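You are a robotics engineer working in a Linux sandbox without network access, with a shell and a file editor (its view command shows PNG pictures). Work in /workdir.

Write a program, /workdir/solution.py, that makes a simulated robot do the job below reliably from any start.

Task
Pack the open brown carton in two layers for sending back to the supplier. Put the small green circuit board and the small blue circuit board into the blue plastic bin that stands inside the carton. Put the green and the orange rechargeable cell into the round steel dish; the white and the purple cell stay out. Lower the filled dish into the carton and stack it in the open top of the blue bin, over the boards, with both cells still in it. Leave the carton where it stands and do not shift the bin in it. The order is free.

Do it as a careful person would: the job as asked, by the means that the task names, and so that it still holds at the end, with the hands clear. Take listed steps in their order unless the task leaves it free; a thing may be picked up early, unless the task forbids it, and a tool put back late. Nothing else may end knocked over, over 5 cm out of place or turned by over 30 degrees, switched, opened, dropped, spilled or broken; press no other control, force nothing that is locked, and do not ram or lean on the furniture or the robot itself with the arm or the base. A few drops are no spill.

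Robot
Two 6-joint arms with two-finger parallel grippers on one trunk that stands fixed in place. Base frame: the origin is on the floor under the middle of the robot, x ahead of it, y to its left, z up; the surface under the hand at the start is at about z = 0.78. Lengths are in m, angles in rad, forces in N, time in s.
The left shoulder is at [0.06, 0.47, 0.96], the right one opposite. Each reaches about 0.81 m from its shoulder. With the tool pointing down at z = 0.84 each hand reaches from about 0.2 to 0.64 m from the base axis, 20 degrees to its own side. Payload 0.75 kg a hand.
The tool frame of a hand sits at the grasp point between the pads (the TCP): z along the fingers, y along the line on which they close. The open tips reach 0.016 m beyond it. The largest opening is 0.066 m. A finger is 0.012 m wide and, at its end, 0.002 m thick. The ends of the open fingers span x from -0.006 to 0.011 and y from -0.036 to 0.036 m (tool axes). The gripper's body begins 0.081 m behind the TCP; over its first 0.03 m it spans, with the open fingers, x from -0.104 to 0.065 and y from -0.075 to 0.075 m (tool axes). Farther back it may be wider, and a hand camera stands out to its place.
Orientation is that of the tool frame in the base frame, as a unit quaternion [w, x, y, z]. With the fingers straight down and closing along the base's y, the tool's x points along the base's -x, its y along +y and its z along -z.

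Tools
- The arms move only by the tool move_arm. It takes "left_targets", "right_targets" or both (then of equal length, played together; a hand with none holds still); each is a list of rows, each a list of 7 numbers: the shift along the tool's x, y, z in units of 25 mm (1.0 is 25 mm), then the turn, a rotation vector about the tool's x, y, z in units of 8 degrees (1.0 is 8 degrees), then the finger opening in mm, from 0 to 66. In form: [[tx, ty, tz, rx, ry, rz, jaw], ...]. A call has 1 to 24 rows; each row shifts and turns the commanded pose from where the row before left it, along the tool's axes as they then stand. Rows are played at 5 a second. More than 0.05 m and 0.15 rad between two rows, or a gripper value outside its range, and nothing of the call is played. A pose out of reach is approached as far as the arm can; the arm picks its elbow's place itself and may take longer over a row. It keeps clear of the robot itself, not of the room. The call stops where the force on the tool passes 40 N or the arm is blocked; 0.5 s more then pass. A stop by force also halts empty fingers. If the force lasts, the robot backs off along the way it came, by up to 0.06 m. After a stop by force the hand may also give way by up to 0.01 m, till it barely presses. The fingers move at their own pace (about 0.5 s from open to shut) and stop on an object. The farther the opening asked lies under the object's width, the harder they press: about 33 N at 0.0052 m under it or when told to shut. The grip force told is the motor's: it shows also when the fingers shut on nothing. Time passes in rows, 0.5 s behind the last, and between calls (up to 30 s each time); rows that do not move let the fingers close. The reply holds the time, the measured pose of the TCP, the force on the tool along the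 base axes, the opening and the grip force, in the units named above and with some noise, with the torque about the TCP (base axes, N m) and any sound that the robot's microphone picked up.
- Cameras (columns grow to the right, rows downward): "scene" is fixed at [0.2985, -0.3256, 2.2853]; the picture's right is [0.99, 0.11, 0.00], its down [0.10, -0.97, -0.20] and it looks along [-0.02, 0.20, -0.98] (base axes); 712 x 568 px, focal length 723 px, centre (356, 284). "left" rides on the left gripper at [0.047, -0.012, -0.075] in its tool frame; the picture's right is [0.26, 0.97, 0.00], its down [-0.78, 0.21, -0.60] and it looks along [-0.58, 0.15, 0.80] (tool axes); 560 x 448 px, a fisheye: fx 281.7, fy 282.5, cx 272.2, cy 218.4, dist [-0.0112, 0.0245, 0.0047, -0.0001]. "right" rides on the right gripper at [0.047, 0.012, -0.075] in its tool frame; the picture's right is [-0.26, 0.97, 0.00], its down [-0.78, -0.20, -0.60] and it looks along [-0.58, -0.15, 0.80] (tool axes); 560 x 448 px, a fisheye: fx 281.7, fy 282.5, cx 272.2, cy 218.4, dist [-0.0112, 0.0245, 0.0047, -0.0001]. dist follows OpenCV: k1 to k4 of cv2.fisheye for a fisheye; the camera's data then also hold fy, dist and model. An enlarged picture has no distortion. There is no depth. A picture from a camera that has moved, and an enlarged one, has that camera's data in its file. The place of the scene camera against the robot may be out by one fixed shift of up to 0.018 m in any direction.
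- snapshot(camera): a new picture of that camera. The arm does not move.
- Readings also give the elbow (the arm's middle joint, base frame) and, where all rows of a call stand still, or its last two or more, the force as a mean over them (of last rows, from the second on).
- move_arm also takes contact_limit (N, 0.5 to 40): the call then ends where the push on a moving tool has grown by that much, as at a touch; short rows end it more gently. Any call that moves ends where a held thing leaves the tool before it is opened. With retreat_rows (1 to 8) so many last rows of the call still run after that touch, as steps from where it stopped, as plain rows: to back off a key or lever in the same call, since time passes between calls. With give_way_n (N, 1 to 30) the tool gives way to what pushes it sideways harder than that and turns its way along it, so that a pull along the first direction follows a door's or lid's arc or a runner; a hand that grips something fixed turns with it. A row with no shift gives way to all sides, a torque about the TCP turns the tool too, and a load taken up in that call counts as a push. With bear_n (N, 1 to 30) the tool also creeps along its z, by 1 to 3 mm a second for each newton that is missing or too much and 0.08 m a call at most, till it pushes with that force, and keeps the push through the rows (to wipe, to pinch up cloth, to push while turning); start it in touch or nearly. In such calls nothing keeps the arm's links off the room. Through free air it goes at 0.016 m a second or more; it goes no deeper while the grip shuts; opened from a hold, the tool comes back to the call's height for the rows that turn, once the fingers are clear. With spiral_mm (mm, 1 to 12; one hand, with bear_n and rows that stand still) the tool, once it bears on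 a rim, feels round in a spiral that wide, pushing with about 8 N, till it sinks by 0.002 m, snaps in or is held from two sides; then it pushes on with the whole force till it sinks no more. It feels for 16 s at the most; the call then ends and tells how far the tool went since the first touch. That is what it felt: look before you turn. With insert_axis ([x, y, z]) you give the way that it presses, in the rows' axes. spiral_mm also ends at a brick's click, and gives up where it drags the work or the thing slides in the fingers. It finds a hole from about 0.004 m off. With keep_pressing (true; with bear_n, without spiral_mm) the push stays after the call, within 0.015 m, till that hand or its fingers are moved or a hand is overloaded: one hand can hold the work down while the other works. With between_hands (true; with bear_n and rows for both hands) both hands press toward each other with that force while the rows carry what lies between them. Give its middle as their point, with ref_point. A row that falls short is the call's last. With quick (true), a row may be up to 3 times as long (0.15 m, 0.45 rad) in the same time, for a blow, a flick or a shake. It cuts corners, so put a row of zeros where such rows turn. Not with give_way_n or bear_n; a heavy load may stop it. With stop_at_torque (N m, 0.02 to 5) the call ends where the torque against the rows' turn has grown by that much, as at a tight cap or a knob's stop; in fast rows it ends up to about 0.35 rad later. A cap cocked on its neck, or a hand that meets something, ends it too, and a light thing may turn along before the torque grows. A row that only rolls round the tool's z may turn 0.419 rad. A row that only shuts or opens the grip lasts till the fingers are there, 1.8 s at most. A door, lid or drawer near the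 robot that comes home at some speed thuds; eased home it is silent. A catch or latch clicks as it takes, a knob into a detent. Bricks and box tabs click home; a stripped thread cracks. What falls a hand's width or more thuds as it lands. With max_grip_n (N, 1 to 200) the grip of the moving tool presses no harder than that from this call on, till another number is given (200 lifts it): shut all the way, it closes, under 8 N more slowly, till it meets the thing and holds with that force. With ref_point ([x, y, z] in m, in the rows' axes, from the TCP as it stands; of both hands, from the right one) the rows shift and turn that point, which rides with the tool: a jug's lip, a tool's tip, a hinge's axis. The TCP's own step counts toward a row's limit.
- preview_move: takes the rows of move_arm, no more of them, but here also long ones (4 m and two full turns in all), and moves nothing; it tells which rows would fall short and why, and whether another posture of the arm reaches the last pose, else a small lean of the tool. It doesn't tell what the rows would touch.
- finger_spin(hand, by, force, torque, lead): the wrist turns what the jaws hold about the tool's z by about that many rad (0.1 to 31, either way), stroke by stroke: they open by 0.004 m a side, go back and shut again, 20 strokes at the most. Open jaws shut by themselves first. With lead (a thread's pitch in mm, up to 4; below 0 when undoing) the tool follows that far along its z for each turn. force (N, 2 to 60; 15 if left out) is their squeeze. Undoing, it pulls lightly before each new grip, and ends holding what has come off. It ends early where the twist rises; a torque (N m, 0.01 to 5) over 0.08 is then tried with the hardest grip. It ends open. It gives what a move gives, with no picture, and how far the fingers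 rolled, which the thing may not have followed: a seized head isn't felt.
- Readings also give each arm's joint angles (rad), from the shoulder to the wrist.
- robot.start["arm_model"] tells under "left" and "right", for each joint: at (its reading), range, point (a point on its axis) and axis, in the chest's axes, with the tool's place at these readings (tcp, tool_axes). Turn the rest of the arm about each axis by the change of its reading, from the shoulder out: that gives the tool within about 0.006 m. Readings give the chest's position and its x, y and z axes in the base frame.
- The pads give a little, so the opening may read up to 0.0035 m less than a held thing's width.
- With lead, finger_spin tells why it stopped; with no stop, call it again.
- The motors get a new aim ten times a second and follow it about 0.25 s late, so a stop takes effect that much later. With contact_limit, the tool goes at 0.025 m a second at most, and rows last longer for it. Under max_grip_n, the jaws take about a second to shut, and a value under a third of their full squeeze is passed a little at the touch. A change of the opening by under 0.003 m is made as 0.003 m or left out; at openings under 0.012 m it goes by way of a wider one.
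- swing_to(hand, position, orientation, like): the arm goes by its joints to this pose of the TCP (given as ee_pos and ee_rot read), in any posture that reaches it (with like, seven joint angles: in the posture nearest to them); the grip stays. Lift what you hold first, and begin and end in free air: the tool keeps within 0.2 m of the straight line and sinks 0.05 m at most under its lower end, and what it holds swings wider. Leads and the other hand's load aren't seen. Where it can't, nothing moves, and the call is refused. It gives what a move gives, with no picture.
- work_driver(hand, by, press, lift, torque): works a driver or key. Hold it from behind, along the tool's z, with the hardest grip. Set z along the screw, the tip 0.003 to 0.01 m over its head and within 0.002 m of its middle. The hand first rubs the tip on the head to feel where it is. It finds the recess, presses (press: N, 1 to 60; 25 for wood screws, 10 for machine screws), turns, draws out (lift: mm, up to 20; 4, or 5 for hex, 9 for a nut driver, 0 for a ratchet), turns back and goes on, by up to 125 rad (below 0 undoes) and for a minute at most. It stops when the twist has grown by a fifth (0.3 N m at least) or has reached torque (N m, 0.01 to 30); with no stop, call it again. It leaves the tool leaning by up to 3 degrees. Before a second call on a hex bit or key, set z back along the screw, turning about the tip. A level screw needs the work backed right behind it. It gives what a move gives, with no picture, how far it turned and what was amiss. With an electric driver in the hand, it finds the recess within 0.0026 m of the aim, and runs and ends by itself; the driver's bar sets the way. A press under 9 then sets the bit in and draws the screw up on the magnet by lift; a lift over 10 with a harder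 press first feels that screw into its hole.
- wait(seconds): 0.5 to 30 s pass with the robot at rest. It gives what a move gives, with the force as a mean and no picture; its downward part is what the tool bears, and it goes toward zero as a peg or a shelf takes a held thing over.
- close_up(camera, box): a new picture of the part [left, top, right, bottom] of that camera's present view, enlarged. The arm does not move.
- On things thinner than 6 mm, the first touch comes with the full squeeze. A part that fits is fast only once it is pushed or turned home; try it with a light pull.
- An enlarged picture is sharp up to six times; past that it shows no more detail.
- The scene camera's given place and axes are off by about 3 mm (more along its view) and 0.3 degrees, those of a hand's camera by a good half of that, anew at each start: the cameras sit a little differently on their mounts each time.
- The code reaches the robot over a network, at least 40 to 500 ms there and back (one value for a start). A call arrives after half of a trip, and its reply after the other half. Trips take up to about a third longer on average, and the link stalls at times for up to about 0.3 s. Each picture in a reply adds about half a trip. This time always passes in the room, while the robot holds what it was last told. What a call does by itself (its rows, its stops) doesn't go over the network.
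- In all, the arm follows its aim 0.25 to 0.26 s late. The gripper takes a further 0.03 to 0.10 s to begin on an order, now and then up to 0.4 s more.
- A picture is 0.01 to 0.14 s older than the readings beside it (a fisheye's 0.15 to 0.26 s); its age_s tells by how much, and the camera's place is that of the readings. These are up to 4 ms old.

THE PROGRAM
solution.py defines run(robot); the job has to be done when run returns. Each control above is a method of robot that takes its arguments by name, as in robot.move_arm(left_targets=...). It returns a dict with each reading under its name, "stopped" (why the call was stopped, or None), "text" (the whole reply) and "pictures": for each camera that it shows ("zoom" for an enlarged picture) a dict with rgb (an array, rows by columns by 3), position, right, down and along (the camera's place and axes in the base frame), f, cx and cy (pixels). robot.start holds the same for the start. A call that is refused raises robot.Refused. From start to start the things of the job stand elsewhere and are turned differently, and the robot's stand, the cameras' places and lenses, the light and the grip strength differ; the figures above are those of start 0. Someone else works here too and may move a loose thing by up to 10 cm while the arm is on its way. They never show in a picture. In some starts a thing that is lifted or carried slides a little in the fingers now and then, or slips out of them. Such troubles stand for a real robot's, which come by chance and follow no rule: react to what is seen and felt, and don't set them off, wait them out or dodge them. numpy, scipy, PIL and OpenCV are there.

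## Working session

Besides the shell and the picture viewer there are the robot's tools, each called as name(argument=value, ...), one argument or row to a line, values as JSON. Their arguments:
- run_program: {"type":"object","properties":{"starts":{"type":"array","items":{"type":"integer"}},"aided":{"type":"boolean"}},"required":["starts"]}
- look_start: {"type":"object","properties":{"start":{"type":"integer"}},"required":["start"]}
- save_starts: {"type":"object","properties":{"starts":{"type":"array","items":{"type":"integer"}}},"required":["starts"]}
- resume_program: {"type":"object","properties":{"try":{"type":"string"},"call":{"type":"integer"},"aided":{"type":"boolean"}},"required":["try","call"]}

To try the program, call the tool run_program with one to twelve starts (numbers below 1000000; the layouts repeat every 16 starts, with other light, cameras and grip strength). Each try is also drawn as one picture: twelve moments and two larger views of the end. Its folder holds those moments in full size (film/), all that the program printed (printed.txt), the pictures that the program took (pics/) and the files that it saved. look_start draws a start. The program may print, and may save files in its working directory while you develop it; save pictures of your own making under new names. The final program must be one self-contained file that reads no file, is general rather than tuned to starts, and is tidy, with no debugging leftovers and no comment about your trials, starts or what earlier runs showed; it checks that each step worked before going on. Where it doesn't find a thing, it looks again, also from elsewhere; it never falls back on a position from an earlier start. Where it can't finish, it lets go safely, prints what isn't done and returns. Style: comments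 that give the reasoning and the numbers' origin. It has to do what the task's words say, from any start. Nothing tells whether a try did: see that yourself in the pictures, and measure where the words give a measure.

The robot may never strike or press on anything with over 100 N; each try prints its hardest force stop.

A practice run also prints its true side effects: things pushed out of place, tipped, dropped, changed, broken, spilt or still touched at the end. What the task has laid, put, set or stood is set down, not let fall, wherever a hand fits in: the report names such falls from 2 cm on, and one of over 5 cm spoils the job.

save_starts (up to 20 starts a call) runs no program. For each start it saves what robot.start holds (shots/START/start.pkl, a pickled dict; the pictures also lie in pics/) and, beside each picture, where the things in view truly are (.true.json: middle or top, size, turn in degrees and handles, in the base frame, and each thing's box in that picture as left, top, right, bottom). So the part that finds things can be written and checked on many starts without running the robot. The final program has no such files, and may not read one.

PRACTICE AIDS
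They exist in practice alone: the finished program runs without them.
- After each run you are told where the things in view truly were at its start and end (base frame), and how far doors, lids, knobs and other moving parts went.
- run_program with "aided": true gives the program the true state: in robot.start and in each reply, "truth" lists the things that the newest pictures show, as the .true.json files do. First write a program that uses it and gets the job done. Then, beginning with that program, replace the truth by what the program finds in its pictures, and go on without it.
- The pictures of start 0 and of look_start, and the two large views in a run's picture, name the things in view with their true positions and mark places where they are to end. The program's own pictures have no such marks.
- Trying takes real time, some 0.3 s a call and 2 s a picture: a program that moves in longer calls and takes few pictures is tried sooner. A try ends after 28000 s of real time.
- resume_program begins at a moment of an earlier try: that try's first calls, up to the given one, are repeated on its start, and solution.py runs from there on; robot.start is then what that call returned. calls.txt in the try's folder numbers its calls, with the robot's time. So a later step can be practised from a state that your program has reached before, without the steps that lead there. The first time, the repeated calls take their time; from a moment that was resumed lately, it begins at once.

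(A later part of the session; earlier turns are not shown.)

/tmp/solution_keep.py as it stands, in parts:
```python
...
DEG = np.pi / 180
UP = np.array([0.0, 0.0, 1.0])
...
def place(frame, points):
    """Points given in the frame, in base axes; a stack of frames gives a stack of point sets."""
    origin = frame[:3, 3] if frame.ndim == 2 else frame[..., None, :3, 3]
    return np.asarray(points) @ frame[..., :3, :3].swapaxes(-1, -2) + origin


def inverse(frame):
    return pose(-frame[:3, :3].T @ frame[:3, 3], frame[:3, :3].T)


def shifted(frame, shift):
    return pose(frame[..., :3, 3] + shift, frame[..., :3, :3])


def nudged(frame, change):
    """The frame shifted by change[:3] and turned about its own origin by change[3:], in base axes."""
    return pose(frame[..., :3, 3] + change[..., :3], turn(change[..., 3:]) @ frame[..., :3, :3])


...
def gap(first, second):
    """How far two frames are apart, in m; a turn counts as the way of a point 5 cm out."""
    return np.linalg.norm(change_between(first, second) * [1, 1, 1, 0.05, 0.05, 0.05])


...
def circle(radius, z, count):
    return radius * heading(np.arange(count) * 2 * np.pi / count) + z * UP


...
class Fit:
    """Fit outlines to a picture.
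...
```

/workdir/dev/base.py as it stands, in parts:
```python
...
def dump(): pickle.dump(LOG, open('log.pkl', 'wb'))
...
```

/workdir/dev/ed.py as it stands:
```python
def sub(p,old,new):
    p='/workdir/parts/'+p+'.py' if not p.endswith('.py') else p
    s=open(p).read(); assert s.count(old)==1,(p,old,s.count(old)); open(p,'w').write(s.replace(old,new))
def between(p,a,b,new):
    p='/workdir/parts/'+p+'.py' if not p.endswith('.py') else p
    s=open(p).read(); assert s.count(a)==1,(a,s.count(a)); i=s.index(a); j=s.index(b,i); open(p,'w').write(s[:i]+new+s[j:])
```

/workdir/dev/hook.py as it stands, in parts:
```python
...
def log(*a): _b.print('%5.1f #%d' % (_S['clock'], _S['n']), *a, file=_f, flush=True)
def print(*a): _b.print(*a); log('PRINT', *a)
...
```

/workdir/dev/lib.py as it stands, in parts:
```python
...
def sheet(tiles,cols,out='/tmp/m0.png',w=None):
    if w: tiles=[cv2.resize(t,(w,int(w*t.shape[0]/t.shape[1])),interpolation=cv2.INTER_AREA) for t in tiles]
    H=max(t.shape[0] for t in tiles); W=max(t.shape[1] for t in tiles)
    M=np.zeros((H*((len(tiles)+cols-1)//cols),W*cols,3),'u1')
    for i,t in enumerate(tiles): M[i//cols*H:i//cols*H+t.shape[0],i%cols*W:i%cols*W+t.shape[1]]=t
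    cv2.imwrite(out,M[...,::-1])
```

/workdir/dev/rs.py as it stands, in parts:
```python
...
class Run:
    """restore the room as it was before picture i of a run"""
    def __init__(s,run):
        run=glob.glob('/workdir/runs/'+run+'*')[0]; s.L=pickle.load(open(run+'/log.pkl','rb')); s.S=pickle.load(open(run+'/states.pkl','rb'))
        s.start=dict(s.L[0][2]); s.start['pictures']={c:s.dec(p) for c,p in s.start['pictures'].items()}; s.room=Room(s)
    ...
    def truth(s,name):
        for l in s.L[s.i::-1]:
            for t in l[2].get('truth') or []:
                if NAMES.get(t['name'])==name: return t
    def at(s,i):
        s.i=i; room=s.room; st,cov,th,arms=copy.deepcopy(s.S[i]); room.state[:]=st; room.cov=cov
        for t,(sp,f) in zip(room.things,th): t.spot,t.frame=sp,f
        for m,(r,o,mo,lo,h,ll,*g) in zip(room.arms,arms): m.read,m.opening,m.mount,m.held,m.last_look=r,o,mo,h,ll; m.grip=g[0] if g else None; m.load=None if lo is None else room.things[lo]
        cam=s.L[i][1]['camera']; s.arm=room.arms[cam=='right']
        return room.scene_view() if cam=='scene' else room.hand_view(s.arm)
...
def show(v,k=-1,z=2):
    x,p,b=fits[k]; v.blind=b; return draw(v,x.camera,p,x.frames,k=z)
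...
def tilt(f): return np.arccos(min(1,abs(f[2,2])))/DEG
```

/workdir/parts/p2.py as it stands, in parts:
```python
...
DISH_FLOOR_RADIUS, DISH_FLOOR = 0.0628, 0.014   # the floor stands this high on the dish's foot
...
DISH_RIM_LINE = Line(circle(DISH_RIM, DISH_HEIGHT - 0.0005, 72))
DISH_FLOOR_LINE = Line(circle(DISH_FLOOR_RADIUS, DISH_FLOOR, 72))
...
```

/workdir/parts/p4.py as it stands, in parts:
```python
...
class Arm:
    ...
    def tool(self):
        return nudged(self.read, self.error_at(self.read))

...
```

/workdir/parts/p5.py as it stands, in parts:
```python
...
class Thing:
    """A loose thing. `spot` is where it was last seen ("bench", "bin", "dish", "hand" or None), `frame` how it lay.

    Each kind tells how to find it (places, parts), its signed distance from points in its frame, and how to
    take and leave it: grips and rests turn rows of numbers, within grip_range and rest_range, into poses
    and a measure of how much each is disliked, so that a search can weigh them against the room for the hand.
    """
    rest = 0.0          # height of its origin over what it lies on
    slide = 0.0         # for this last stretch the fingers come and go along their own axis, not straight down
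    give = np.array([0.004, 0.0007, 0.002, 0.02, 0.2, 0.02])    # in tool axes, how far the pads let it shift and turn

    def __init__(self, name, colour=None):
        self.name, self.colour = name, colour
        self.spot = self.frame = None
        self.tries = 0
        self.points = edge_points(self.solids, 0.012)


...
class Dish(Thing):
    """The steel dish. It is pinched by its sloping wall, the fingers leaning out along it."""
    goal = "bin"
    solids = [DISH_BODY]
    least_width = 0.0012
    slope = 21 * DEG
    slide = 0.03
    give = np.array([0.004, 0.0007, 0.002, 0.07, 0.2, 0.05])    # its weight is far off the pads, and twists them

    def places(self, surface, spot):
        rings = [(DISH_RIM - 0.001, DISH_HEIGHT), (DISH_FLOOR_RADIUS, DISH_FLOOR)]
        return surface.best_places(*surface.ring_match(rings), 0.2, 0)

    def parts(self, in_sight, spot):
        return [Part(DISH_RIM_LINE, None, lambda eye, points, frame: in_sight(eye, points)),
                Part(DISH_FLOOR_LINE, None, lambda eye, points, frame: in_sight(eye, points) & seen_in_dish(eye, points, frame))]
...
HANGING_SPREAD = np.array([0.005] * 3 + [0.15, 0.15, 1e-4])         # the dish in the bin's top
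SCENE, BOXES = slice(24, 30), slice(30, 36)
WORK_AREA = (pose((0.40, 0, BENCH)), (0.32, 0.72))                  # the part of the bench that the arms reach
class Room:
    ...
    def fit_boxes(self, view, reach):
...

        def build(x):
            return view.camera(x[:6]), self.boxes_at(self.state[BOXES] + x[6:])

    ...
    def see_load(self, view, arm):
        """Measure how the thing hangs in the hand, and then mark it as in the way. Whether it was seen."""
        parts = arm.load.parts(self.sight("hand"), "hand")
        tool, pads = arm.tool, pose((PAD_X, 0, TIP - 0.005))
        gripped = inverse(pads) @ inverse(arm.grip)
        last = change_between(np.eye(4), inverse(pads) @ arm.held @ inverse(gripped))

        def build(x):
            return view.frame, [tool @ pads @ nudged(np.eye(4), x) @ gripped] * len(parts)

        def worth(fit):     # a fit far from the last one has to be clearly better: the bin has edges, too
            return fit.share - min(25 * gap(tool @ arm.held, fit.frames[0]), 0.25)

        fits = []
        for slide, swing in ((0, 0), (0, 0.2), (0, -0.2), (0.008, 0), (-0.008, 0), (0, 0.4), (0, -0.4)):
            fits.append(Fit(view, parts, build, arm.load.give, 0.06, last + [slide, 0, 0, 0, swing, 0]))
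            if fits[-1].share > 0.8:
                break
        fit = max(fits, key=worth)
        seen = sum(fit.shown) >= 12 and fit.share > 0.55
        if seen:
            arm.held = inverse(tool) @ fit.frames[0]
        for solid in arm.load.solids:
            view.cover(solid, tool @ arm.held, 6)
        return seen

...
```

```bash
cd /workdir; sed -n '/plan take the dish/,$p' runs/023_start35/log.txt | head -32 | sed -E "s/\[('[0-9:.]+',? ?){4,}\]/[..]/" | cut -c1-210; grep -B8 "PRINT Setback: the blue" runs/023_start35/log.txt | sed -E "s/\[('[0-9:.]+',? ?){4,}\]/[..]/" | cut -c1-190
```

```text
292.4 #208 plan take the dish [ 273.8 -297.1  815.7] yaw -176 tilt 21.0 open 26 clear [28.4 13.1] strain -0.20
298.1 #210 look right [ 275.6 -310.2  901.7] yaw -176 tilt 19.8 open 26.6 off [-1.4 -0.7  0.3  4.6 -1.6  0.7] []
298.1 #210   boxes True ['25:1.00'] [343.8   2.8   0.8 343.9   1.5   3.8]
298.1 #210   locate dish bench True [..] [ 264.7 -226.5  779.8] yaw 0 tilt 0.3 true [ 261. -229.  801.] yaw 4.0 tilt 0 z [0.78, 0.822]
298.1 #210   locate green cell dish True ['27:0.96'] [ 267.6 -232.1  800.9] yaw 36 tilt 0.3 true [ 265. -234.  801.] yaw -54.0 tilt 45 z [0.791, 0.811]
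298.1 #210   locate orange cell dish True ['25:0.88'] [ 245.1 -194.9  800.6] yaw 33 tilt 0.3 true [ 241. -198.  801.] yaw 123.0 tilt 45 z [0.791, 0.811]
303.2 #213 creep [1.  1.5 0.6]
303.2 #214 look right [ 274.7 -306.6  844.2] yaw -176 tilt 20.6 open 26.6 off [-1.4 -0.6  0.2  4.5 -1.6  0.8] []
303.2 #214   boxes False ['16:0.56'] [344.1   3.3   0.8 344.3   2.    3.8]
303.2 #214   locate dish bench True ['106:0.90'] [ 265.5 -226.5  780. ] yaw -0 tilt 0.1 true [ 261. -229.  801.] yaw 4.0 tilt 0 z [0.78, 0.822]
303.2 #214   locate green cell dish True ['33:0.94'] [ 268.1 -231.5  801. ] yaw 36 tilt 0.1 true [ 265. -234.  801.] yaw -54.0 tilt 45 z [0.791, 0.811]
303.2 #214   locate orange cell dish True ['32:0.94'] [ 245.6 -194.6  801.1] yaw 33 tilt 0.0 true [ 241. -198.  801.] yaw 123.0 tilt 45 z [0.791, 0.811]
305.1 #215 creep [1.3]
306.5 #216 creep [1.4]
306.5 #216 lowered [-0.9 -0.1 -1.1] [2.4, -1.0, 5.7]
308.1 #217 jaw 0 0.0025
310.3 #219 look right [ 272.7 -298.8  842.7] yaw -175 tilt 20.5 open 2.5 off [-1.4 -0.6  0.2  4.5 -1.6  0.7] []
310.3 #219   load True ['96:0.91'] held [ 0.6 54.  55.7] [ 266.5 -229.   809.4] yaw -1 tilt 0.7 true [ 261. -232.  830.] yaw 4.0 tilt 1 z [0.808, 0.852]
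310.3 #219   boxes False ['9:0.00'] [344.2   3.4   0.8 344.4   2.1   3.9]
314.2 #221 look right [ 271.6 -300.1 1017.9] yaw -176 tilt 20.4 open 2.2 off [-1.4 -0.6  0.2  4.5 -1.6  0.7] []
314.2 #221   load True [..] held [ 9.6 50.8 61.3] [ 257.  -231.9  978.1] yaw 2 tilt 8.3 true [ 261. -229.  989.] yaw 5.0 tilt 3 z [0.963, 1.014]
314.2 #221   boxes True ['50:0.82'] [344.3   3.5   0.8 344.4   2.1   3.9]
314.2 #221 plan set the dish down [403.6 -32.2 925.1] yaw -121 tilt 19.0 open 13 clear [ 8.2 28.2] strain -0.13
321.4 #224 look right [ 409.6  -31.4 1029. ] yaw -121 tilt 21.1 open 2.5 off [-1.4 -0.6  0.2  4.5 -1.7  0.7] []
321.4 #224   load False [..] held [ 9.6 50.8 61.3] [352.8   3.1 984.1] yaw 56 tilt 8.8 true [342.  -2. 983.] yaw 64.0 tilt 11 z [0.945, 1.022]
321.4 #224   boxes False ['58:0.00'] [344.3   3.5   0.8 344.4   2.1   3.9]
321.4 #224 PRINT Setback: the bin is not where it was
324.0 #225 STOPPED stopped in row 6 (right hand): the held thing left the tool; the commanded pose is now the measured one
324.0 #225 PRINT Setback: the dish slipped out of the fingers
330.4 #230   locate dish bench True ['327:0.93'] [433.3 -71.9 780. ] yaw 0 tilt 0.0 true [428. -75. 801.] yaw 30.0 tilt 0 z [0.78, 0.822]
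330.4 #231   locate green cell dish False []  true [781.  39. 787.] yaw -179.0 tilt 11 z [0.779, 0.796]
330.4 #232   locate green cell bench False [..]  true [781.  39. 787.] yaw -179.0 tilt 11 z [0.779, 0.796]
110.6 #77 look left [ 355.9  248.1 1011. ] yaw -98 tilt 0.3 open 24.8 off [-1.8  0.3 -0.2  4.4 -1.6 -1. ] []
110.6 #77   load False [..] held [15.9 22.2 25.8] [331.8 235.3 985. ] yaw -8 tilt 1.5 true [329. 242. 976.] yaw -9.0 tilt 48 z [0.946, 1.007]
110.6 #77   boxes False ['0:0.00'] [342.4   1.8   0.8 342.4   0.4   3.8]
116.4 #80 creep [5.7 2.9]
117.6 #81 creep [6.6]
119.6 #83 ease
119.6 #83 lowered [ 3.6 -3.2  5.7] [-9.0, 8.9, 17.5]
121.0 #84 jaw 0.0358 0.0356
123.2 #85 PRINT Setback: the blue board does not hang in the hand as it should
```

View /workdir/runs/023_start35/film.png

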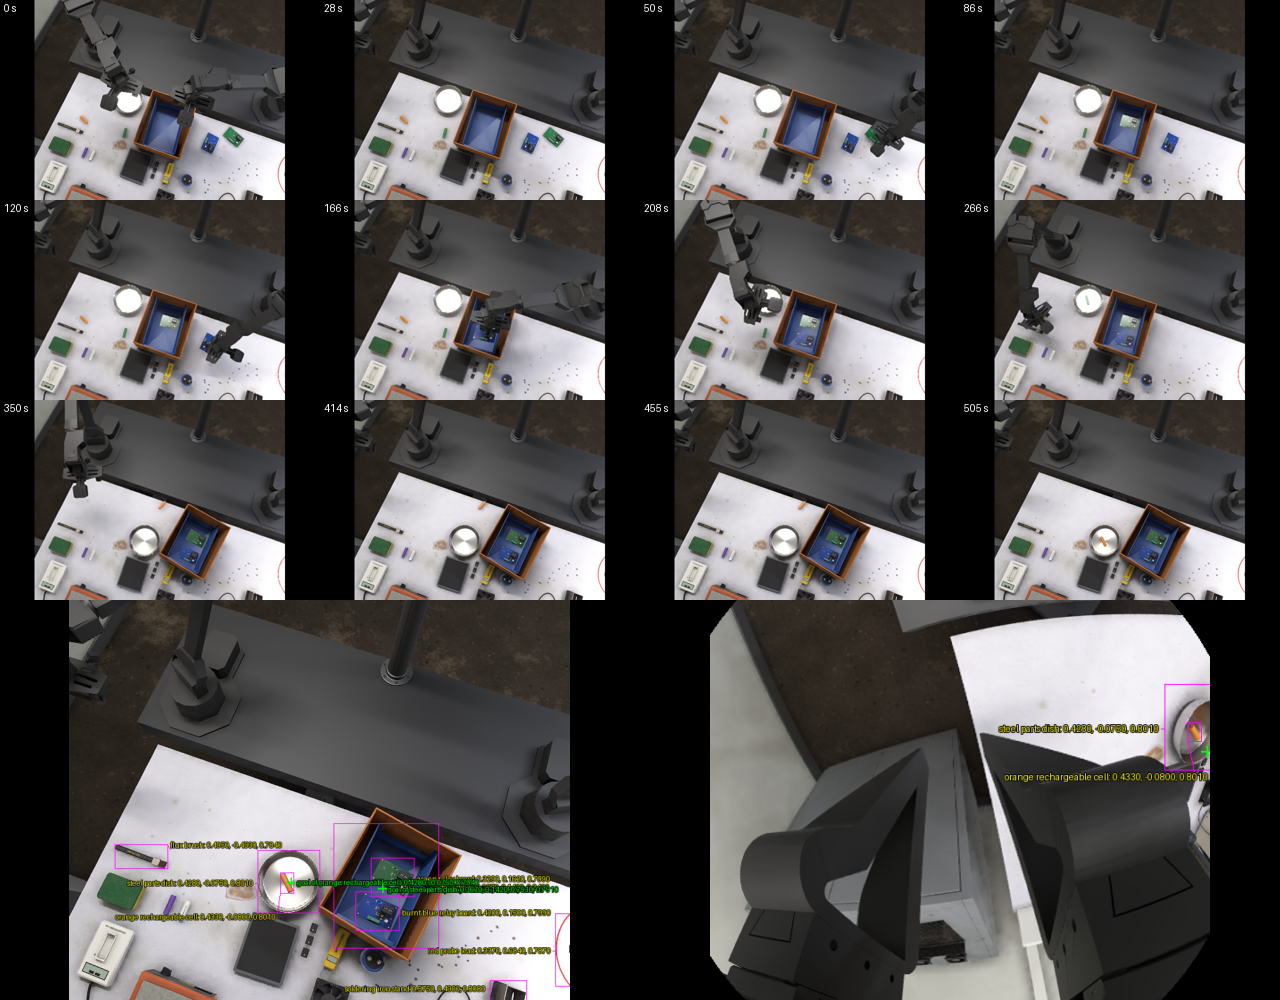

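```bash
cd /workdir; cat dev/reg.py; cat > /tmp/a.py <<'E'
exec(open('/workdir/dev/rs.py').read())
R=Run('023_start35'); tiles=[]
for i in (219,221,224,77):
    v=R.at(i); fits.clear(); ok=R.room.see_load(v,R.arm); print(i,ok,[(round(f.share,2),np.r_[f.x[:3]*1000,f.x[3:]/DEG].round(0).tolist()) for f,_,_ in fits])
    tiles.append(show(v,int(np.argmax([f.share for f,_,_ in fits])),1))
sheet(tiles,2)
E
python /tmp/a.py
```

```text
exec(open('/workdir/dev/rs.py').read())
import re,collections,multiprocessing as mp
def one(run):
    R=Run(run); calls=collections.OrderedDict(); out=[]
    for l in open('/workdir/runs/%s/log.txt'%run):
        m=re.match(r"\s*[\d.]+ #(\d+)   locate (.*) (\w+) (True|False)",l)
        if m: calls.setdefault(int(m[1]),[]).append((m[2],m[3],m[4]=='True'))
        m=re.match(r"\s*[\d.]+ #(\d+)   load (True|False)",l)
        if m: calls.setdefault(int(m[1]),[]).append(('load','hand',m[2]=='True'))
    for i,cs in calls.items():
        if i not in R.S: continue
        v=R.at(i); room=R.room; hand=v.dist is not None; arm=R.arm
        if hand and arm.load is not None:
            old=arm.held; fits.clear(); ok=room.see_load(v,arm); t=R.truth(arm.load.name); f=arm.tool@arm.held
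            out.append((run,i,arm.load.name,'hand',hand,cs[0][2],ok,gap(old,arm.held),max(x.share for x,_,_ in fits),0))
        if hand: room.see_boxes(v)
        for name,spot,was in cs:
            if name=='load': continue
            th=[t for t in room.things if t.name==name][0]
            if spot not in room.spots(th): continue
            t=R.truth(name); around=v.frame[:3,3]+v.frame[:3,2]*(v.frame[2,3]-BENCH)/-v.frame[2,2] if not hand else (th.frame[:3,3] if th.frame is not None else arm.tool[:3,3])
            fits.clear(); ok=room.locate(v,th,spot,around,learn=hand)
            e=np.linalg.norm(th.frame[:2,3]-t['centre'][:2]) if ok and t else 0
            dy=abs(wrapped(yaw_of(th.frame)-t['yaw']*DEG))/DEG if ok and t and 'board' in name else 0
            out.append((run,i,name,spot,hand,was,ok,e,max([x.share for x,_,_ in fits if x.share*sum(x.shown)>=11]+[0]),dy))
    return out
if __name__=='__main__':
    cv2.setNumThreads(1)
    runs=[r.split('/')[-2] for a in sys.argv[1:] for r in sorted(glob.glob('/workdir/runs/%s*/states.pkl'%a))]
    with mp.Pool() as p: O=sum(p.map(one,runs),[])
    pickle.dump(O,open('/tmp/reg.pkl','wb')); S=collections.defaultdict(list)
    for o in O: S[(o[2],o[3],'H' if o[4] else 'S')].append(o)
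    for k in sorted(S):
        L=S[k]; f=lambda o:'%s#%d(%.2f)'%(o[0].replace('_start','/'),o[1],o[8])
        lost=[f(o) for o in L if o[5] and not o[6]]; bad=[f(o)+'e%.0f/%.0f'%(o[7]*1000,o[9]) for o in L if o[6] and (o[7]>(0.004 if k[1]=='hand' else 0.022) or o[9]>8)]
        print('%-22s'%' '.join(k),'%d/%d was %d'%(sum(o[6] for o in L),len(L),sum(o[5] for o in L)),'low',np.sort([o[8] for o in L if o[6]])[:3].round(2).tolist(),'LOST %s'%lost[:4] if lost else '','BAD %s'%bad[:4] if bad else '')
219 True [(np.float64(0.91), [-2.0, -0.0, -2.0, -1.0, -1.0, 1.0])]
221 True [(np.float64(0.42), [-1.0, 0.0, -1.0, 3.0, -4.0, 1.0]), (np.float64(0.66), [-0.0, 0.0, 0.0, 3.0, 8.0, 1.0]), (np.float64(0.34), [6.0, -0.0, -1.0, -2.0, -24.0, -4.0]), (np.float64(0.47), [-1.0, 0.0, -1.0, 3.0, -3.0, 1.0]), (np.float64(0.4), [-1.0, 0.0, -1.0, 3.0, -4.0, 1.0]), (np.float64(0.66), [-0.0, 0.0, 0.0, 3.0, 8.0, 1.0]), (np.float64(0.26), [-4.0, 0.0, -0.0, -4.0, -23.0, 1.0])]
224 False [(np.float64(0.37), [-3.0, 0.0, 0.0, 5.0, -0.0, 1.0]), (np.float64(0.4), [-1.0, 0.0, 1.0, 7.0, 3.0, 1.0]), (np.float64(0.38), [0.0, 0.0, 0.0, 6.0, -3.0, -0.0]), (np.float64(0.37), [2.0, -0.0, 1.0, 6.0, -2.0, -2.0]), (np.float64(0.4), [-3.0, 0.0, 0.0, 5.0, -1.0, 1.0]), (np.float64(0.27), [-13.0, 0.0, -2.0, 7.0, 38.0, 3.0]), (np.float64(0.41), [-3.0, -0.0, 0.0, 5.0, -6.0, 1.0])]
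77 False [(np.float64(0.27), [-3.0, 1.0, 5.0, 1.0, -12.0, 1.0]), (np.float64(0.25), [-9.0, 1.0, 1.0, -0.0, -19.0, 1.0]), (np.float64(0.33), [-10.0, -1.0, 2.0, 1.0, -8.0, -1.0]), (np.float64(0.26), [11.0, -1.0, 5.0, 1.0, -10.0, -0.0]), (np.float64(0.38), [-8.0, 1.0, 2.0, -1.0, -21.0, 1.0]), (np.float64(0.06), [-7.0, 1.0, 4.0, 1.0, 10.0, 1.0]), (np.float64(0.34), [-10.0, -1.0, 2.0, 1.0, -8.0, -1.0])]
```

View /tmp/m0.png

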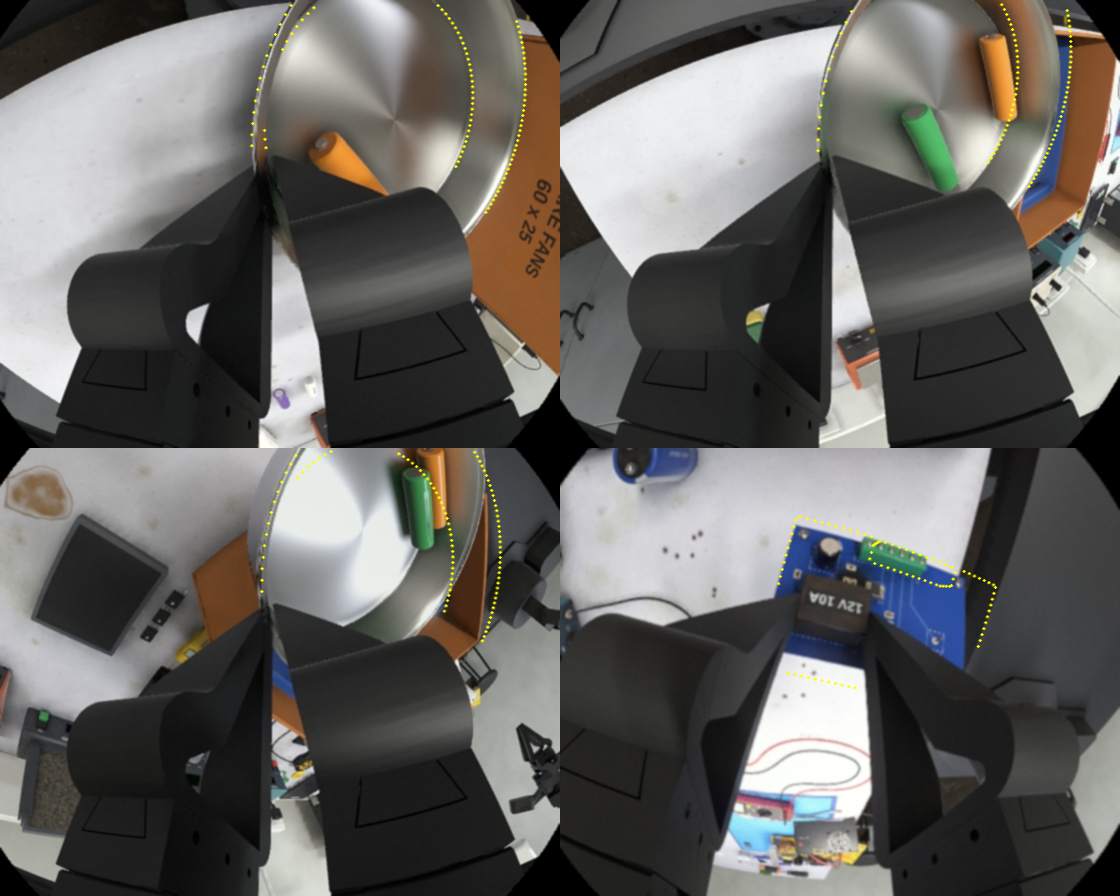

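```bash
cd /workdir; nproc; cat > dev/regl.py <<'E'
exec(open('/workdir/dev/rs.py').read())
import re,collections,multiprocessing as mp
def one(run):
    R=Run(run); out=[]
    for l in open('/workdir/runs/%s/log.txt'%run):
        m=re.match(r"\s*[\d.]+ #(\d+)   load (True|False)",l)
        if not m or int(m[1]) not in R.S: continue
        i=int(m[1])
        for fake in (0,0.008,0.015):
            v=R.at(i); arm=R.arm; t=R.truth(arm.load.name)
            if arm.grip is None: continue
            if fake and (arm.load.name!='dish' and fake>0.01): continue
            arm.held=shifted(arm.held,-fake*UP); arm.grip=inverse(shifted(inverse(arm.grip),-fake*UP))
            fits.clear(); t0=time.process_time(); ok=R.room.see_load(v,arm); dt=time.process_time()-t0; f=arm.tool@arm.held
            c=place(f,UP*{'d':.021,'b':.011,'c':0}[arm.load.name.split()[-1][0]]); ax=abs(f[2,0]) if 'cell' in arm.load.name else None
            et=0 if ax is not None else tilt(f)-t['tilt']
            out.append((run,i,arm.load.name.split()[-1],fake,ok,(c[2]-t['centre'][2])*1000,et,max(x.share for x,_,_ in fits),dt,gap(arm.held,inverse(arm.grip))*1000))
    return out
if __name__=='__main__':
    cv2.setNumThreads(1)
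    runs=[r.split('/')[-2] for a in sys.argv[1:] for r in sorted(glob.glob('/workdir/runs/%s*/states.pkl'%a))]
    with mp.Pool() as p: O=sum(p.map(one,runs),[])
    pickle.dump(O,open('/tmp/regl.pkl','wb')); S=collections.defaultdict(list)
    for o in O: S[(o[2],o[3])].append(o)
    for k in sorted(S):
        L=S[k]; f=lambda o:'%s#%d(%.2f %.0f %.0f)'%(o[0].replace('_start','/'),o[1],o[7],o[5],o[6]); ok=[o for o in L if o[4]]
        bad=[o for o in ok if abs(o[5])>5 or abs(o[6])>5]
        print(k,'%d/%d'%(len(ok),len(L)),'z %.1f+-%.1f tilt +-%.1f cpu %.2f/%.2f'%(np.mean([o[5] for o in ok]),np.std([o[5] for o in ok]),np.std([o[6] for o in ok]),np.mean([o[8] for o in L]),max(o[8] for o in L)),'gap',np.percentile([o[9] for o in ok],[5,50,95,100]),'\n   lost',[f(o) for o in L if not o[4]][:5],'\n   bad',len(bad),[f(o) for o in bad][:6])
E
time python dev/regl.py 017 018 023
```

```text
2multiprocessing.pool.RemoteTraceback: 
"""
Traceback (most recent call last):
  File "/workdir/dev/regl.py", line 10, in one
    v=R.at(i); arm=R.arm; t=R.truth(arm.load.name)
                                    ^^^^^^^^^^^^^
AttributeError: 'NoneType' object has no attribute 'name'
"""

The above exception was the direct cause of the following exception:

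Traceback (most recent call last):
  File "/workdir/dev/regl.py", line 22, in <module>
    with mp.Pool() as p: O=sum(p.map(one,runs),[])
                               ~~~~~^^^^^^^^^^
AttributeError: 'NoneType' object has no attribute 'name'

real	0m17.624s
user	0m27.685s
sys	0m1.275s
```

```bash
cd /workdir; sed -i "s|run=glob.glob('/workdir/runs/'+run+'\*')\[0\]|run=sorted(glob.glob('/workdir/runs/'+run+'*'),key=len)[0]|" dev/rs.py; time python dev/regl.py 017 018 023
```

```text
('board', 0) 172/173 z 0.3+-1.0 tilt +-1.2 cpu 0.02/0.10 gap [ 0.6  1.6  4.2 13. ] 
   lost ['023/35#77(0.38 20 -47)'] 
   bad 1 ['023/46#49(0.84 -4 10)']
('board', 0.008) 172/173 z 2.7+-1.9 tilt +-2.1 cpu 0.03/0.10 gap [ 4.5  6.4 11.2 14.2] 
   lost ['023/35#77(0.39 28 -47)'] 
   bad 25 ['017/11#36(0.72 4 9)', '017/11#80(0.74 5 4)', '017/11#87(0.67 9 3)', '017/11#123(0.68 7 6)', '017/11#129(0.72 7 2)', '017/15#92(0.73 8 4)']
('cell', 0) 111/111 z 0.7+-1.0 tilt +-0.0 cpu 0.01/0.06 gap [0.7 1.5 2.8 5.9] 
   lost [] 
   bad 1 ['017/8#128(0.59 5 0)']
('cell', 0.008) 108/111 z 5.5+-1.3 tilt +-0.0 cpu 0.05/0.06 gap [ 4.4  6.2 11.8 22.2] 
   lost ['017/1#156(0.54 8 0)', '017/8#128(0.53 7 0)', '018/12#128(0.53 8 0)'] 
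   bad 68 ['017/1#132(0.82 5 0)', '017/1#158(0.58 8 0)', '017/1#162(0.65 9 0)', '017/11#172(0.68 5 0)', '017/11#205(0.59 7 0)', '017/11#209(0.62 7 0)']
('dish', 0) 54/57 z 1.7+-1.5 tilt +-1.0 cpu 0.04/0.08 gap [ 2.2  4.7  8.6 10. ] 
   lost ['017/7#198(0.51 12 -5)', '017/7#203(0.51 14 -6)', '023/35#224(0.41 22 -2)'] 
   bad 1 ['023/35#221(0.66 10 5)']
('dish', 0.008) 53/57 z 6.1+-5.3 tilt +-2.1 cpu 0.04/0.08 gap [ 3.7  5.9 11.7 22.5] 
   lost ['017/7#198(0.47 20 -5)', '017/7#203(0.44 21 -6)', '018/12#193(0.51 15 -5)', '023/14#214(0.52 13 -1)'] 
   bad 25 ['017/1#187(0.98 5 3)', '017/1#190(0.62 6 3)', '017/1#195(0.74 5 2)', '017/11#233(0.81 6 0)', '017/11#237(0.63 9 13)', '017/15#219(0.85 5 1)']
('dish', 0.015) 48/57 z 10.1+-5.6 tilt +-1.5 cpu 0.06/0.08 gap [ 5.9  8.7 11.8 21.8] 
   lost ['017/7#198(0.46 27 -5)', '017/7#203(0.44 28 -6)', '017/9#186(0.52 14 -1)', '018/10#192(0.51 17 0)', '018/12#193(0.38 22 -5)'] 
   bad 48 ['017/1#187(0.93 8 4)', '017/1#190(0.60 12 3)', '017/1#195(0.65 10 4)', '017/11#233(0.77 9 3)', '017/11#237(0.57 13 2)', '017/11#242(0.88 8 5)']
real	0m20.271s
user	0m35.979s
sys	0m1.113s
```

```bash
cd /workdir; cat > /tmp/e.py <<'E'
exec(open('dev/ed.py').read())
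between('p5','''        def build(x):
            return view.frame, [tool @ pads''','''        fit = max(fits, key=worth)''','''        def worth(fit):     # a fit far from the last one has to be clearly better: the bin has edges, too
            return fit.share - min(10 * gap(tool @ arm.held, fit.frames[0]), 0.15)

        fits = []
        for aside, down, swing in SLIDES:
            start = last + [aside, 0, down, 0, swing, 0]
            slid = start * [1, 0, 1, 0, 1, 0] * (np.abs(start) > arm.load.give)     # less than that is scatter

            def build(x):
                return view.frame, [tool @ pads @ nudged(np.eye(4), slid + x) @ gripped] * len(parts)

            fits.append(Fit(view, parts, build, arm.load.give, 0.06, start - slid))
            if fits[-1].share > 0.85:
                break
''')
sub('p5','''SCENE, BOXES =''','''# How a load may have moved between the pads since the last look: along the tool's x, along its z, and about its y.
SLIDES = [(0, 0, 0), (0, 0.006, 0), (0, 0.012, 0), (0, 0.018, 0), (0.008, 0, 0), (-0.008, 0, 0),
          *((0, down, swing) for down, swing in itertools.product((0, 0.009), (0.2, -0.2, 0.4, -0.4, 0.8, -0.8)))]
SCENE, BOXES =''')
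sub('p5',"give = np.array([0.004, 0.0007, 0.002, 0.02, 0.2, 0.02])","give = np.array([0.004, 0.0007, 0.004, 0.02, 0.2, 0.02])")
sub('p5',"give = np.array([0.004, 0.0007, 0.002, 0.07, 0.2, 0.05])","give = np.array([0.004, 0.0007, 0.005, 0.07, 0.2, 0.05])")
E
python /tmp/e.py; time python dev/regl.py 017 018 023
```

```text
('board', 0) 173/173 z 0.3+-1.0 tilt +-1.0 cpu 0.03/0.24 gap [ 0.6  1.6  4.2 49.6] 
   lost [] 
   bad 1 ['023/46#49(0.88 -4 10)']
('board', 0.008) 173/173 z 0.8+-1.2 tilt +-1.0 cpu 0.03/0.22 gap [ 6.   7.2  9.8 52.7] 
   lost [] 
   bad 3 ['017/15#105(0.71 8 0)', '017/7#77(0.90 5 0)', '023/46#49(0.90 -5 9)']
('cell', 0) 111/111 z 0.8+-1.0 tilt +-0.0 cpu 0.02/0.13 gap [0.7 1.8 3.2 6.6] 
   lost [] 
   bad 0 []
('cell', 0.008) 111/111 z 1.7+-1.1 tilt +-0.0 cpu 0.02/0.14 gap [ 5.2  6.6  9.2 10.9] 
   lost [] 
   bad 1 ['017/8#161(1.00 5 0)']
('dish', 0) 56/57 z 3.0+-2.0 tilt +-0.9 cpu 0.11/0.19 gap [ 2.5  6.7 11.7 32.9] 
   lost ['017/7#198(0.57 12 -5)'] 
   bad 6 ['017/11#233(0.92 5 0)', '018/10#189(0.96 5 2)', '018/29#196(0.89 6 2)', '023/30#191(0.93 7 1)', '023/30#193(0.90 7 2)', '023/35#224(0.58 9 2)']
('dish', 0.008) 56/57 z 4.9+-5.1 tilt +-1.4 cpu 0.11/0.19 gap [ 3.8  6.7 13.1 24.3] 
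   lost ['017/7#198(0.52 20 -5)'] 
   bad 20 ['017/1#187(0.95 6 3)', '017/11#242(1.00 5 3)', '017/15#219(0.88 6 1)', '017/8#192(0.78 8 2)', '017/8#197(0.83 7 3)', '018/10#189(0.95 6 2)']
('dish', 0.015) 55/57 z 6.2+-6.9 tilt +-1.5 cpu 0.12/0.20 gap [ 7.8 11.1 17.4 23.5] 
   lost ['017/7#198(0.44 27 -5)', '017/7#203(0.51 28 -6)'] 
   bad 31 ['017/1#187(0.95 6 3)', '017/1#190(0.64 13 4)', '017/1#195(0.73 6 2)', '017/11#242(0.91 7 4)', '017/15#219(0.84 5 1)', '017/8#189(0.85 6 -0)']
real	0m28.161s
user	0m47.435s
sys	0m0.944s
```

```bash
cd /workdir; cat > /tmp/a.py <<'E'
exec(open('/workdir/dev/rs.py').read())
tiles=[]
for run,i,fake in (('023_start30',191,0),('017_start1',187,0.015),('017_start1',190,0.015),('017_start7',198,0),('017_start7',203,0),('023_start35',221,0)):
    R=Run(run); v=R.at(i); arm=R.arm; fits.clear(); arm.held=shifted(arm.held,-fake*UP); arm.grip=inverse(shifted(inverse(arm.grip),-fake*UP))
    ok=R.room.see_load(v,R.arm); t=R.truth('dish')
    print(run,i,ok,t['tilt'],' '.join('%.2f:%.0f/%.0f'%(f.share,(place(f.frames[0],UP*.021)[2]-t['centre'][2])*1000,tilt(f.frames[0])) for f,_,_ in fits))
    im=show(v,int(np.argmax([f.share for f,_,_ in fits])),2); tiles.append(im[:520,440:1120])
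sheet(tiles,3,w=600)
E
python /tmp/a.py
```

```text
023_start30 191 True 2 0.93:7/3
017_start1 187 True 0 0.95:6/3
017_start1 190 True 5 0.43:17/10 0.59:10/9 0.57:6/8 0.64:1/5 0.43:14/8 0.40:18/10 0.64:13/9 0.31:19/19 0.33:22/20 0.30:22/24 0.28:21/41 0.30:21/44 0.59:9/8 0.50:5/11 0.61:10/9 0.44:13/21 0.15:18/43 0.25:16/43
017_start7 198 False 10 0.40:11/16 0.51:5/8 0.57:-5/8 0.49:-6/7 0.44:12/7 0.39:13/16 0.45:10/12 0.39:13/17 0.43:15/16 0.29:18/29 0.15:27/43 0.23:25/47 0.54:3/9 0.51:2/14 0.52:7/20 0.29:9/28 0.21:16/41 0.20:15/47
017_start7 203 True 9 0.42:7/8 0.46:6/8 0.53:1/9 0.80:-1/9 0.52:11/10 0.30:13/16 0.49:14/13 0.23:15/19 0.44:17/17 0.27:22/29 0.17:16/38 0.18:19/48 0.38:7/13 0.29:9/16 0.34:8/13 0.17:12/28 0.12:24/44 0.17:16/47
023_start35 221 True 3 0.50:15/6 0.46:15/6 0.46:6/8 0.89:-1/3
```

View /tmp/m0.png

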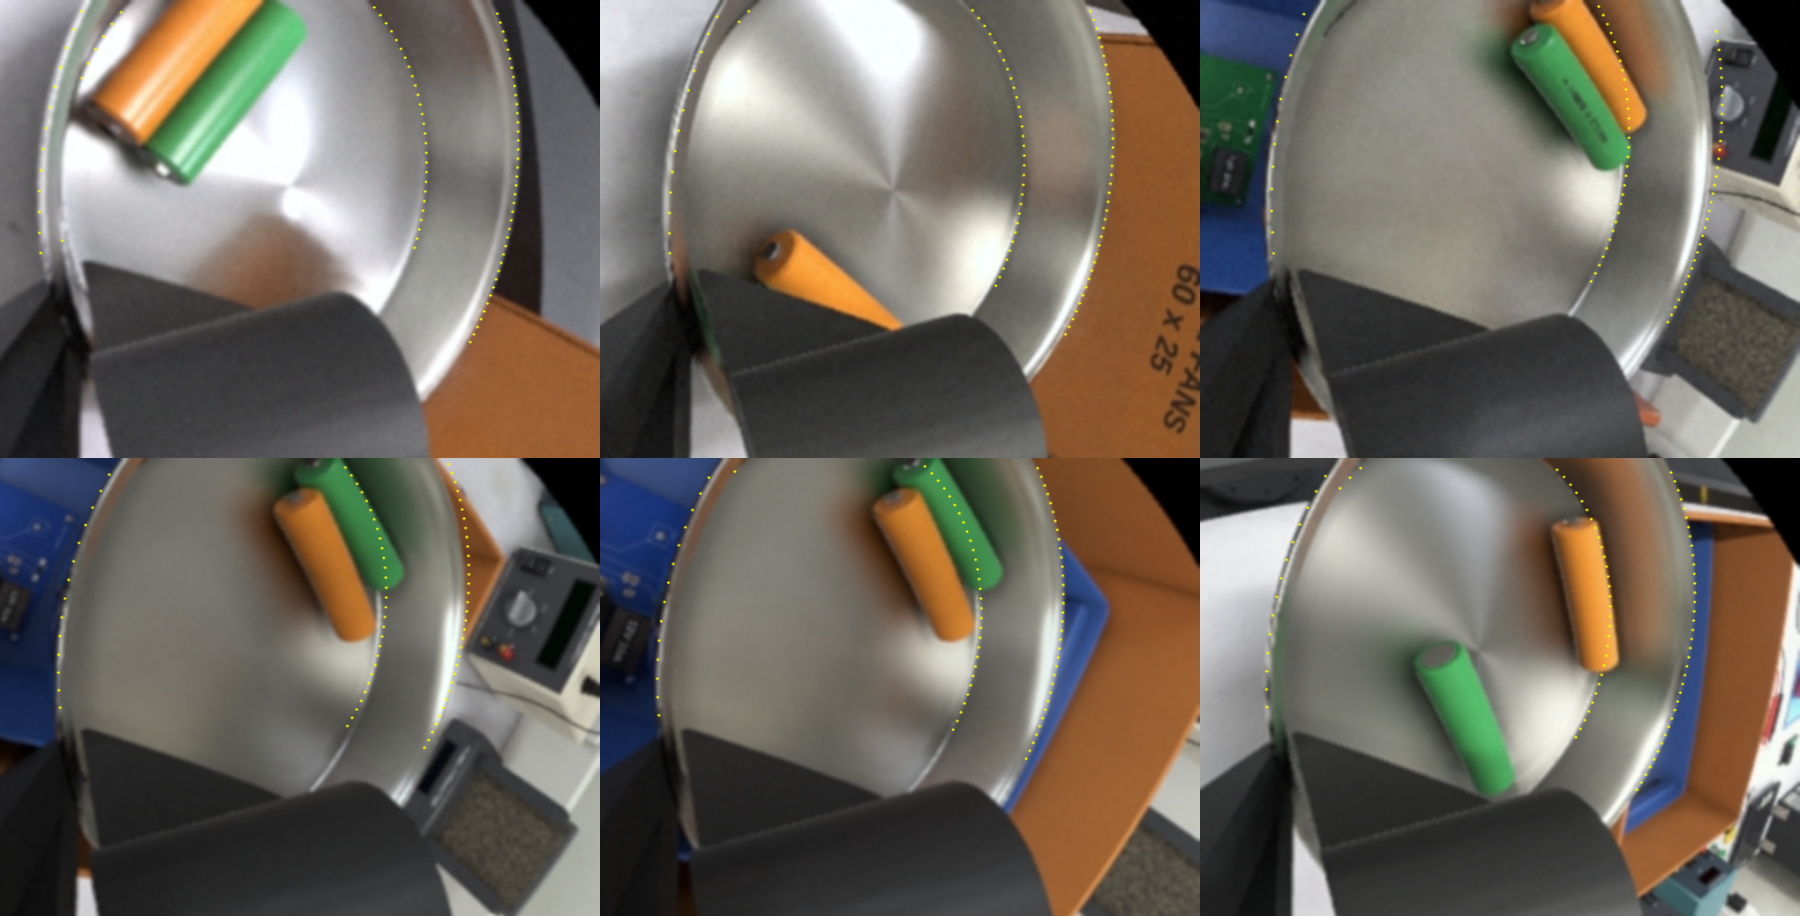

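```bash
cd /workdir; cat > dev/regd.py <<'E'
exec(open('/workdir/dev/rs.py').read())
import re,os,multiprocessing as mp
cv2.setNumThreads(1)
def cases():
    C=[]
    for run in [r.split('/')[-2] for a in ('017','018','02[13-9]','03') for r in sorted(glob.glob('/workdir/runs/%s*/states.pkl'%a))]:
        R=None
        for l in open('/workdir/runs/%s/log.txt'%run):
            m=re.match(r"\s*[\d.]+ #(\d+)   load (True|False)",l)
            if not m or run.startswith('021'): continue
            R=R or Run(run); i=int(m[1])
            if i in R.S and R.S[i][3][1][3]==4 and R.truth('dish'):
                v=R.at(i); a=R.arm; C.append(dict(id='%s#%d'%(run.replace('_start','/'),i),v=v,blind=v.blind.copy(),room=R.room,arm=a,read=a.read,err=a.errors.copy(),held=a.held,grip=a.grip,load=a.load,t=R.truth('dish')))
    return C
def ev(c,fake):
    a=c['arm']; a.read=c['read']; a.errors[:]=c['err']; a.load=c['load']; a.held=shifted(c['held'],-fake*UP); a.grip=inverse(shifted(inverse(c['grip']),-fake*UP)); c['v'].blind=c['blind'].copy()
    fits.clear(); ok=c['room'].see_load(c['v'],a); f=a.tool@a.held; t=c['t']
    return ok,(place(f,UP*.021)[2]-t['centre'][2])*1000,tilt(f)-t['tilt'],max(x.share for x,_,_ in fits)
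def report(C,tag,fakes=(0,0.012),verbose=False):
    s=tag
    for fake in fakes:
        O=np.array([ev(c,fake) for c in C]); ok=O[:,0]>0; med=np.median(O[ok,1]); bad=ok&(np.abs(O[:,1]-med)>5)
        s+=' | lost %d bad %d z %.1f mad %.1f tilt %.1f mad %.1f share %.2f'%((~ok).sum(),bad.sum(),med,np.mean(np.abs(O[ok,1]-med)),np.median(O[ok,2]),np.mean(np.abs(O[ok,2])),O[:,3].mean())
        if verbose: print([(c['id'],*o[1:].round(2).tolist()) for c,o,b,k in zip(C,O,bad,ok) if b or not k])
    print(s,flush=True)
E
cat > /tmp/a.py <<'E'
exec(open('/workdir/dev/regd.py').read())
C=cases(); print(len(C), C[0]['t'])
def job(p):
    r,z,fr,gy=p
    DISH_RIM_LINE.__init__(circle(r,z,72)); DISH_FLOOR_LINE.__init__(circle(fr,DISH_FLOOR,72)); Dish.give[1]=gy
    report(C,str(p),(0,))
with mp.Pool(2) as P: P.map(job,[(r,z,fr,gy) for r in (.075,.076) for z in (.0415,.0405) for fr in (.0628,.0636) for gy in (.0007,.0015)])
E
time python /tmp/a.py
```

```text
Traceback (most recent call last):
  File "/tmp/a.py", line 2, in <module>
    C=cases(); print(len(C), C[0]['t'])
  File "<string>", line 12, in cases
  File "<string>", line 11, in truth
AttributeError: 'Run' object has no attribute 'i'

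real	0m0.456s
user	0m0.557s
sys	0m0.068s
```

```bash
cd /workdir; sed -i "s/==4 and R.truth('dish'):/==4 and R.L[i][2].get('truth'):/" dev/regd.py; time python /tmp/a.py
```

```text
57 {'name': 'steel parts dish', 'centre': [0.272, -0.263, 0.828], 'size': [0.15, 0.146, 0.042], 'yaw': -109.0, 'tilt': 0, 'foot_top_z': [0.806, 0.85]}
(0.075, 0.0415, 0.0628, 0.0007) | lost 1 bad 1 z 3.2 mad 1.5 tilt 0.8 mad 1.0 share 0.83
(0.075, 0.0415, 0.0636, 0.0007) | lost 1 bad 2 z 2.8 mad 1.9 tilt 1.2 mad 1.3 share 0.82
(0.075, 0.0415, 0.0628, 0.0015) | lost 1 bad 1 z 3.1 mad 1.6 tilt 0.6 mad 0.9 share 0.83
(0.075, 0.0415, 0.0636, 0.0015) | lost 0 bad 3 z 2.7 mad 2.1 tilt 1.0 mad 1.3 share 0.82
(0.075, 0.0405, 0.0628, 0.0007) | lost 0 bad 4 z 4.5 mad 2.1 tilt 1.1 mad 1.4 share 0.77
(0.075, 0.0405, 0.0636, 0.0007) | lost 1 bad 3 z 2.5 mad 2.0 tilt 0.7 mad 1.3 share 0.73
(0.075, 0.0405, 0.0628, 0.0015) | lost 1 bad 2 z 4.2 mad 2.1 tilt 1.1 mad 1.4 share 0.78
(0.075, 0.0405, 0.0636, 0.0015) | lost 1 bad 3 z 4.0 mad 2.6 tilt 1.3 mad 1.6 share 0.76
(0.076, 0.0415, 0.0628, 0.0007) | lost 1 bad 1 z 2.3 mad 1.5 tilt 1.0 mad 1.0 share 0.82
(0.076, 0.0415, 0.0636, 0.0007) | lost 0 bad 3 z 1.9 mad 1.9 tilt 1.0 mad 1.2 share 0.83
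(0.076, 0.0415, 0.0628, 0.0015) | lost 1 bad 1 z 2.0 mad 1.5 tilt 0.7 mad 1.0 share 0.82
(0.076, 0.0415, 0.0636, 0.0015) | lost 0 bad 2 z 2.8 mad 1.7 tilt 1.1 mad 1.1 share 0.82
(0.076, 0.0405, 0.0628, 0.0007) | lost 0 bad 2 z 3.1 mad 1.8 tilt 1.3 mad 1.4 share 0.79
(0.076, 0.0405, 0.0636, 0.0007) | lost 0 bad 4 z 2.9 mad 2.2 tilt 1.4 mad 1.6 share 0.76
(0.076, 0.0405, 0.0628, 0.0015) | lost 0 bad 3 z 3.4 mad 1.9 tilt 1.2 mad 1.5 share 0.79
(0.076, 0.0405, 0.0636, 0.0015) | lost 1 bad 2 z 3.7 mad 2.1 tilt 1.5 mad 1.7 share 0.77
real	1m8.629s
user	2m6.629s
sys	0m1.410s
```

```bash
cd /workdir; cat > /tmp/a.py <<'E'
exec(open('/workdir/dev/regd.py').read())
C=cases()
def job(p):
    r,z,fr,fz=p
    DISH_RIM_LINE.__init__(circle(r,z,72)); DISH_FLOOR_LINE.__init__(circle(fr,fz,72)); Dish.give[1]=0.0012
    report(C,str(p),(0,0.012))
with mp.Pool(2) as P: P.map(job,[(r,z,fr,fz) for r in (.075,.0758) for z in (.042,.043) for fr,fz in ((.0628,.014),(.0622,.014),(.0628,.015))])
E
time python /tmp/a.py
```

```text
(0.075, 0.042, 0.0628, 0.014) | lost 2 bad 0 z 2.1 mad 1.2 tilt 0.4 mad 0.6 share 0.84 | lost 2 bad 3 z 3.7 mad 2.9 tilt 1.2 mad 1.3 share 0.84
(0.075, 0.042, 0.0628, 0.015) | lost 1 bad 2 z 2.8 mad 1.7 tilt 1.0 mad 1.3 share 0.82 | lost 1 bad 5 z 5.5 mad 3.4 tilt 2.0 mad 2.2 share 0.82
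(0.075, 0.042, 0.0622, 0.014) | lost 2 bad 0 z 1.7 mad 1.4 tilt 0.4 mad 0.6 share 0.82 | lost 2 bad 4 z 3.6 mad 2.9 tilt 1.2 mad 1.4 share 0.83
(0.075, 0.043, 0.0628, 0.014) | lost 1 bad 1 z -0.5 mad 1.5 tilt 0.0 mad 0.5 share 0.84 | lost 1 bad 5 z 1.4 mad 3.1 tilt 0.5 mad 1.1 share 0.83
(0.0758, 0.042, 0.0628, 0.014) | lost 1 bad 0 z 1.4 mad 1.4 tilt 0.5 mad 0.7 share 0.82 | lost 2 bad 3 z 3.6 mad 2.9 tilt 1.4 mad 1.5 share 0.83
(0.075, 0.043, 0.0622, 0.014) | lost 2 bad 0 z -0.6 mad 1.5 tilt 0.1 mad 0.8 share 0.80 | lost 2 bad 6 z 1.4 mad 2.9 tilt 0.9 mad 1.3 share 0.81
(0.075, 0.043, 0.0628, 0.015) | lost 1 bad 1 z 1.3 mad 1.3 tilt 0.4 mad 0.7 share 0.84 | lost 2 bad 2 z 3.0 mad 2.9 tilt 1.1 mad 1.4 share 0.84
(0.0758, 0.042, 0.0622, 0.014) | lost 1 bad 1 z 0.6 mad 1.7 tilt 0.3 mad 0.7 share 0.79 | lost 2 bad 6 z 3.2 mad 3.4 tilt 1.3 mad 1.5 share 0.80
(0.0758, 0.042, 0.0628, 0.015) | lost 1 bad 1 z 2.2 mad 1.6 tilt 1.1 mad 1.2 share 0.81 | lost 2 bad 4 z 4.9 mad 3.0 tilt 2.3 mad 2.2 share 0.81
(0.0758, 0.043, 0.0622, 0.014) | lost 1 bad 1 z -1.9 mad 1.7 tilt 0.2 mad 0.9 share 0.78 | lost 1 bad 9 z 1.2 mad 3.9 tilt 1.3 mad 1.6 share 0.77
(0.0758, 0.043, 0.0628, 0.014) | lost 1 bad 0 z -1.0 mad 1.5 tilt 0.2 mad 0.7 share 0.82 | lost 2 bad 4 z 0.7 mad 3.1 tilt 0.8 mad 1.1 share 0.82
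(0.0758, 0.043, 0.0628, 0.015) | lost 2 bad 0 z 0.4 mad 1.4 tilt 0.6 mad 0.8 share 0.81 | lost 2 bad 6 z 2.9 mad 3.2 tilt 1.3 mad 1.6 share 0.83
real	1m33.817s
user	2m55.842s
sys	0m1.352s
```

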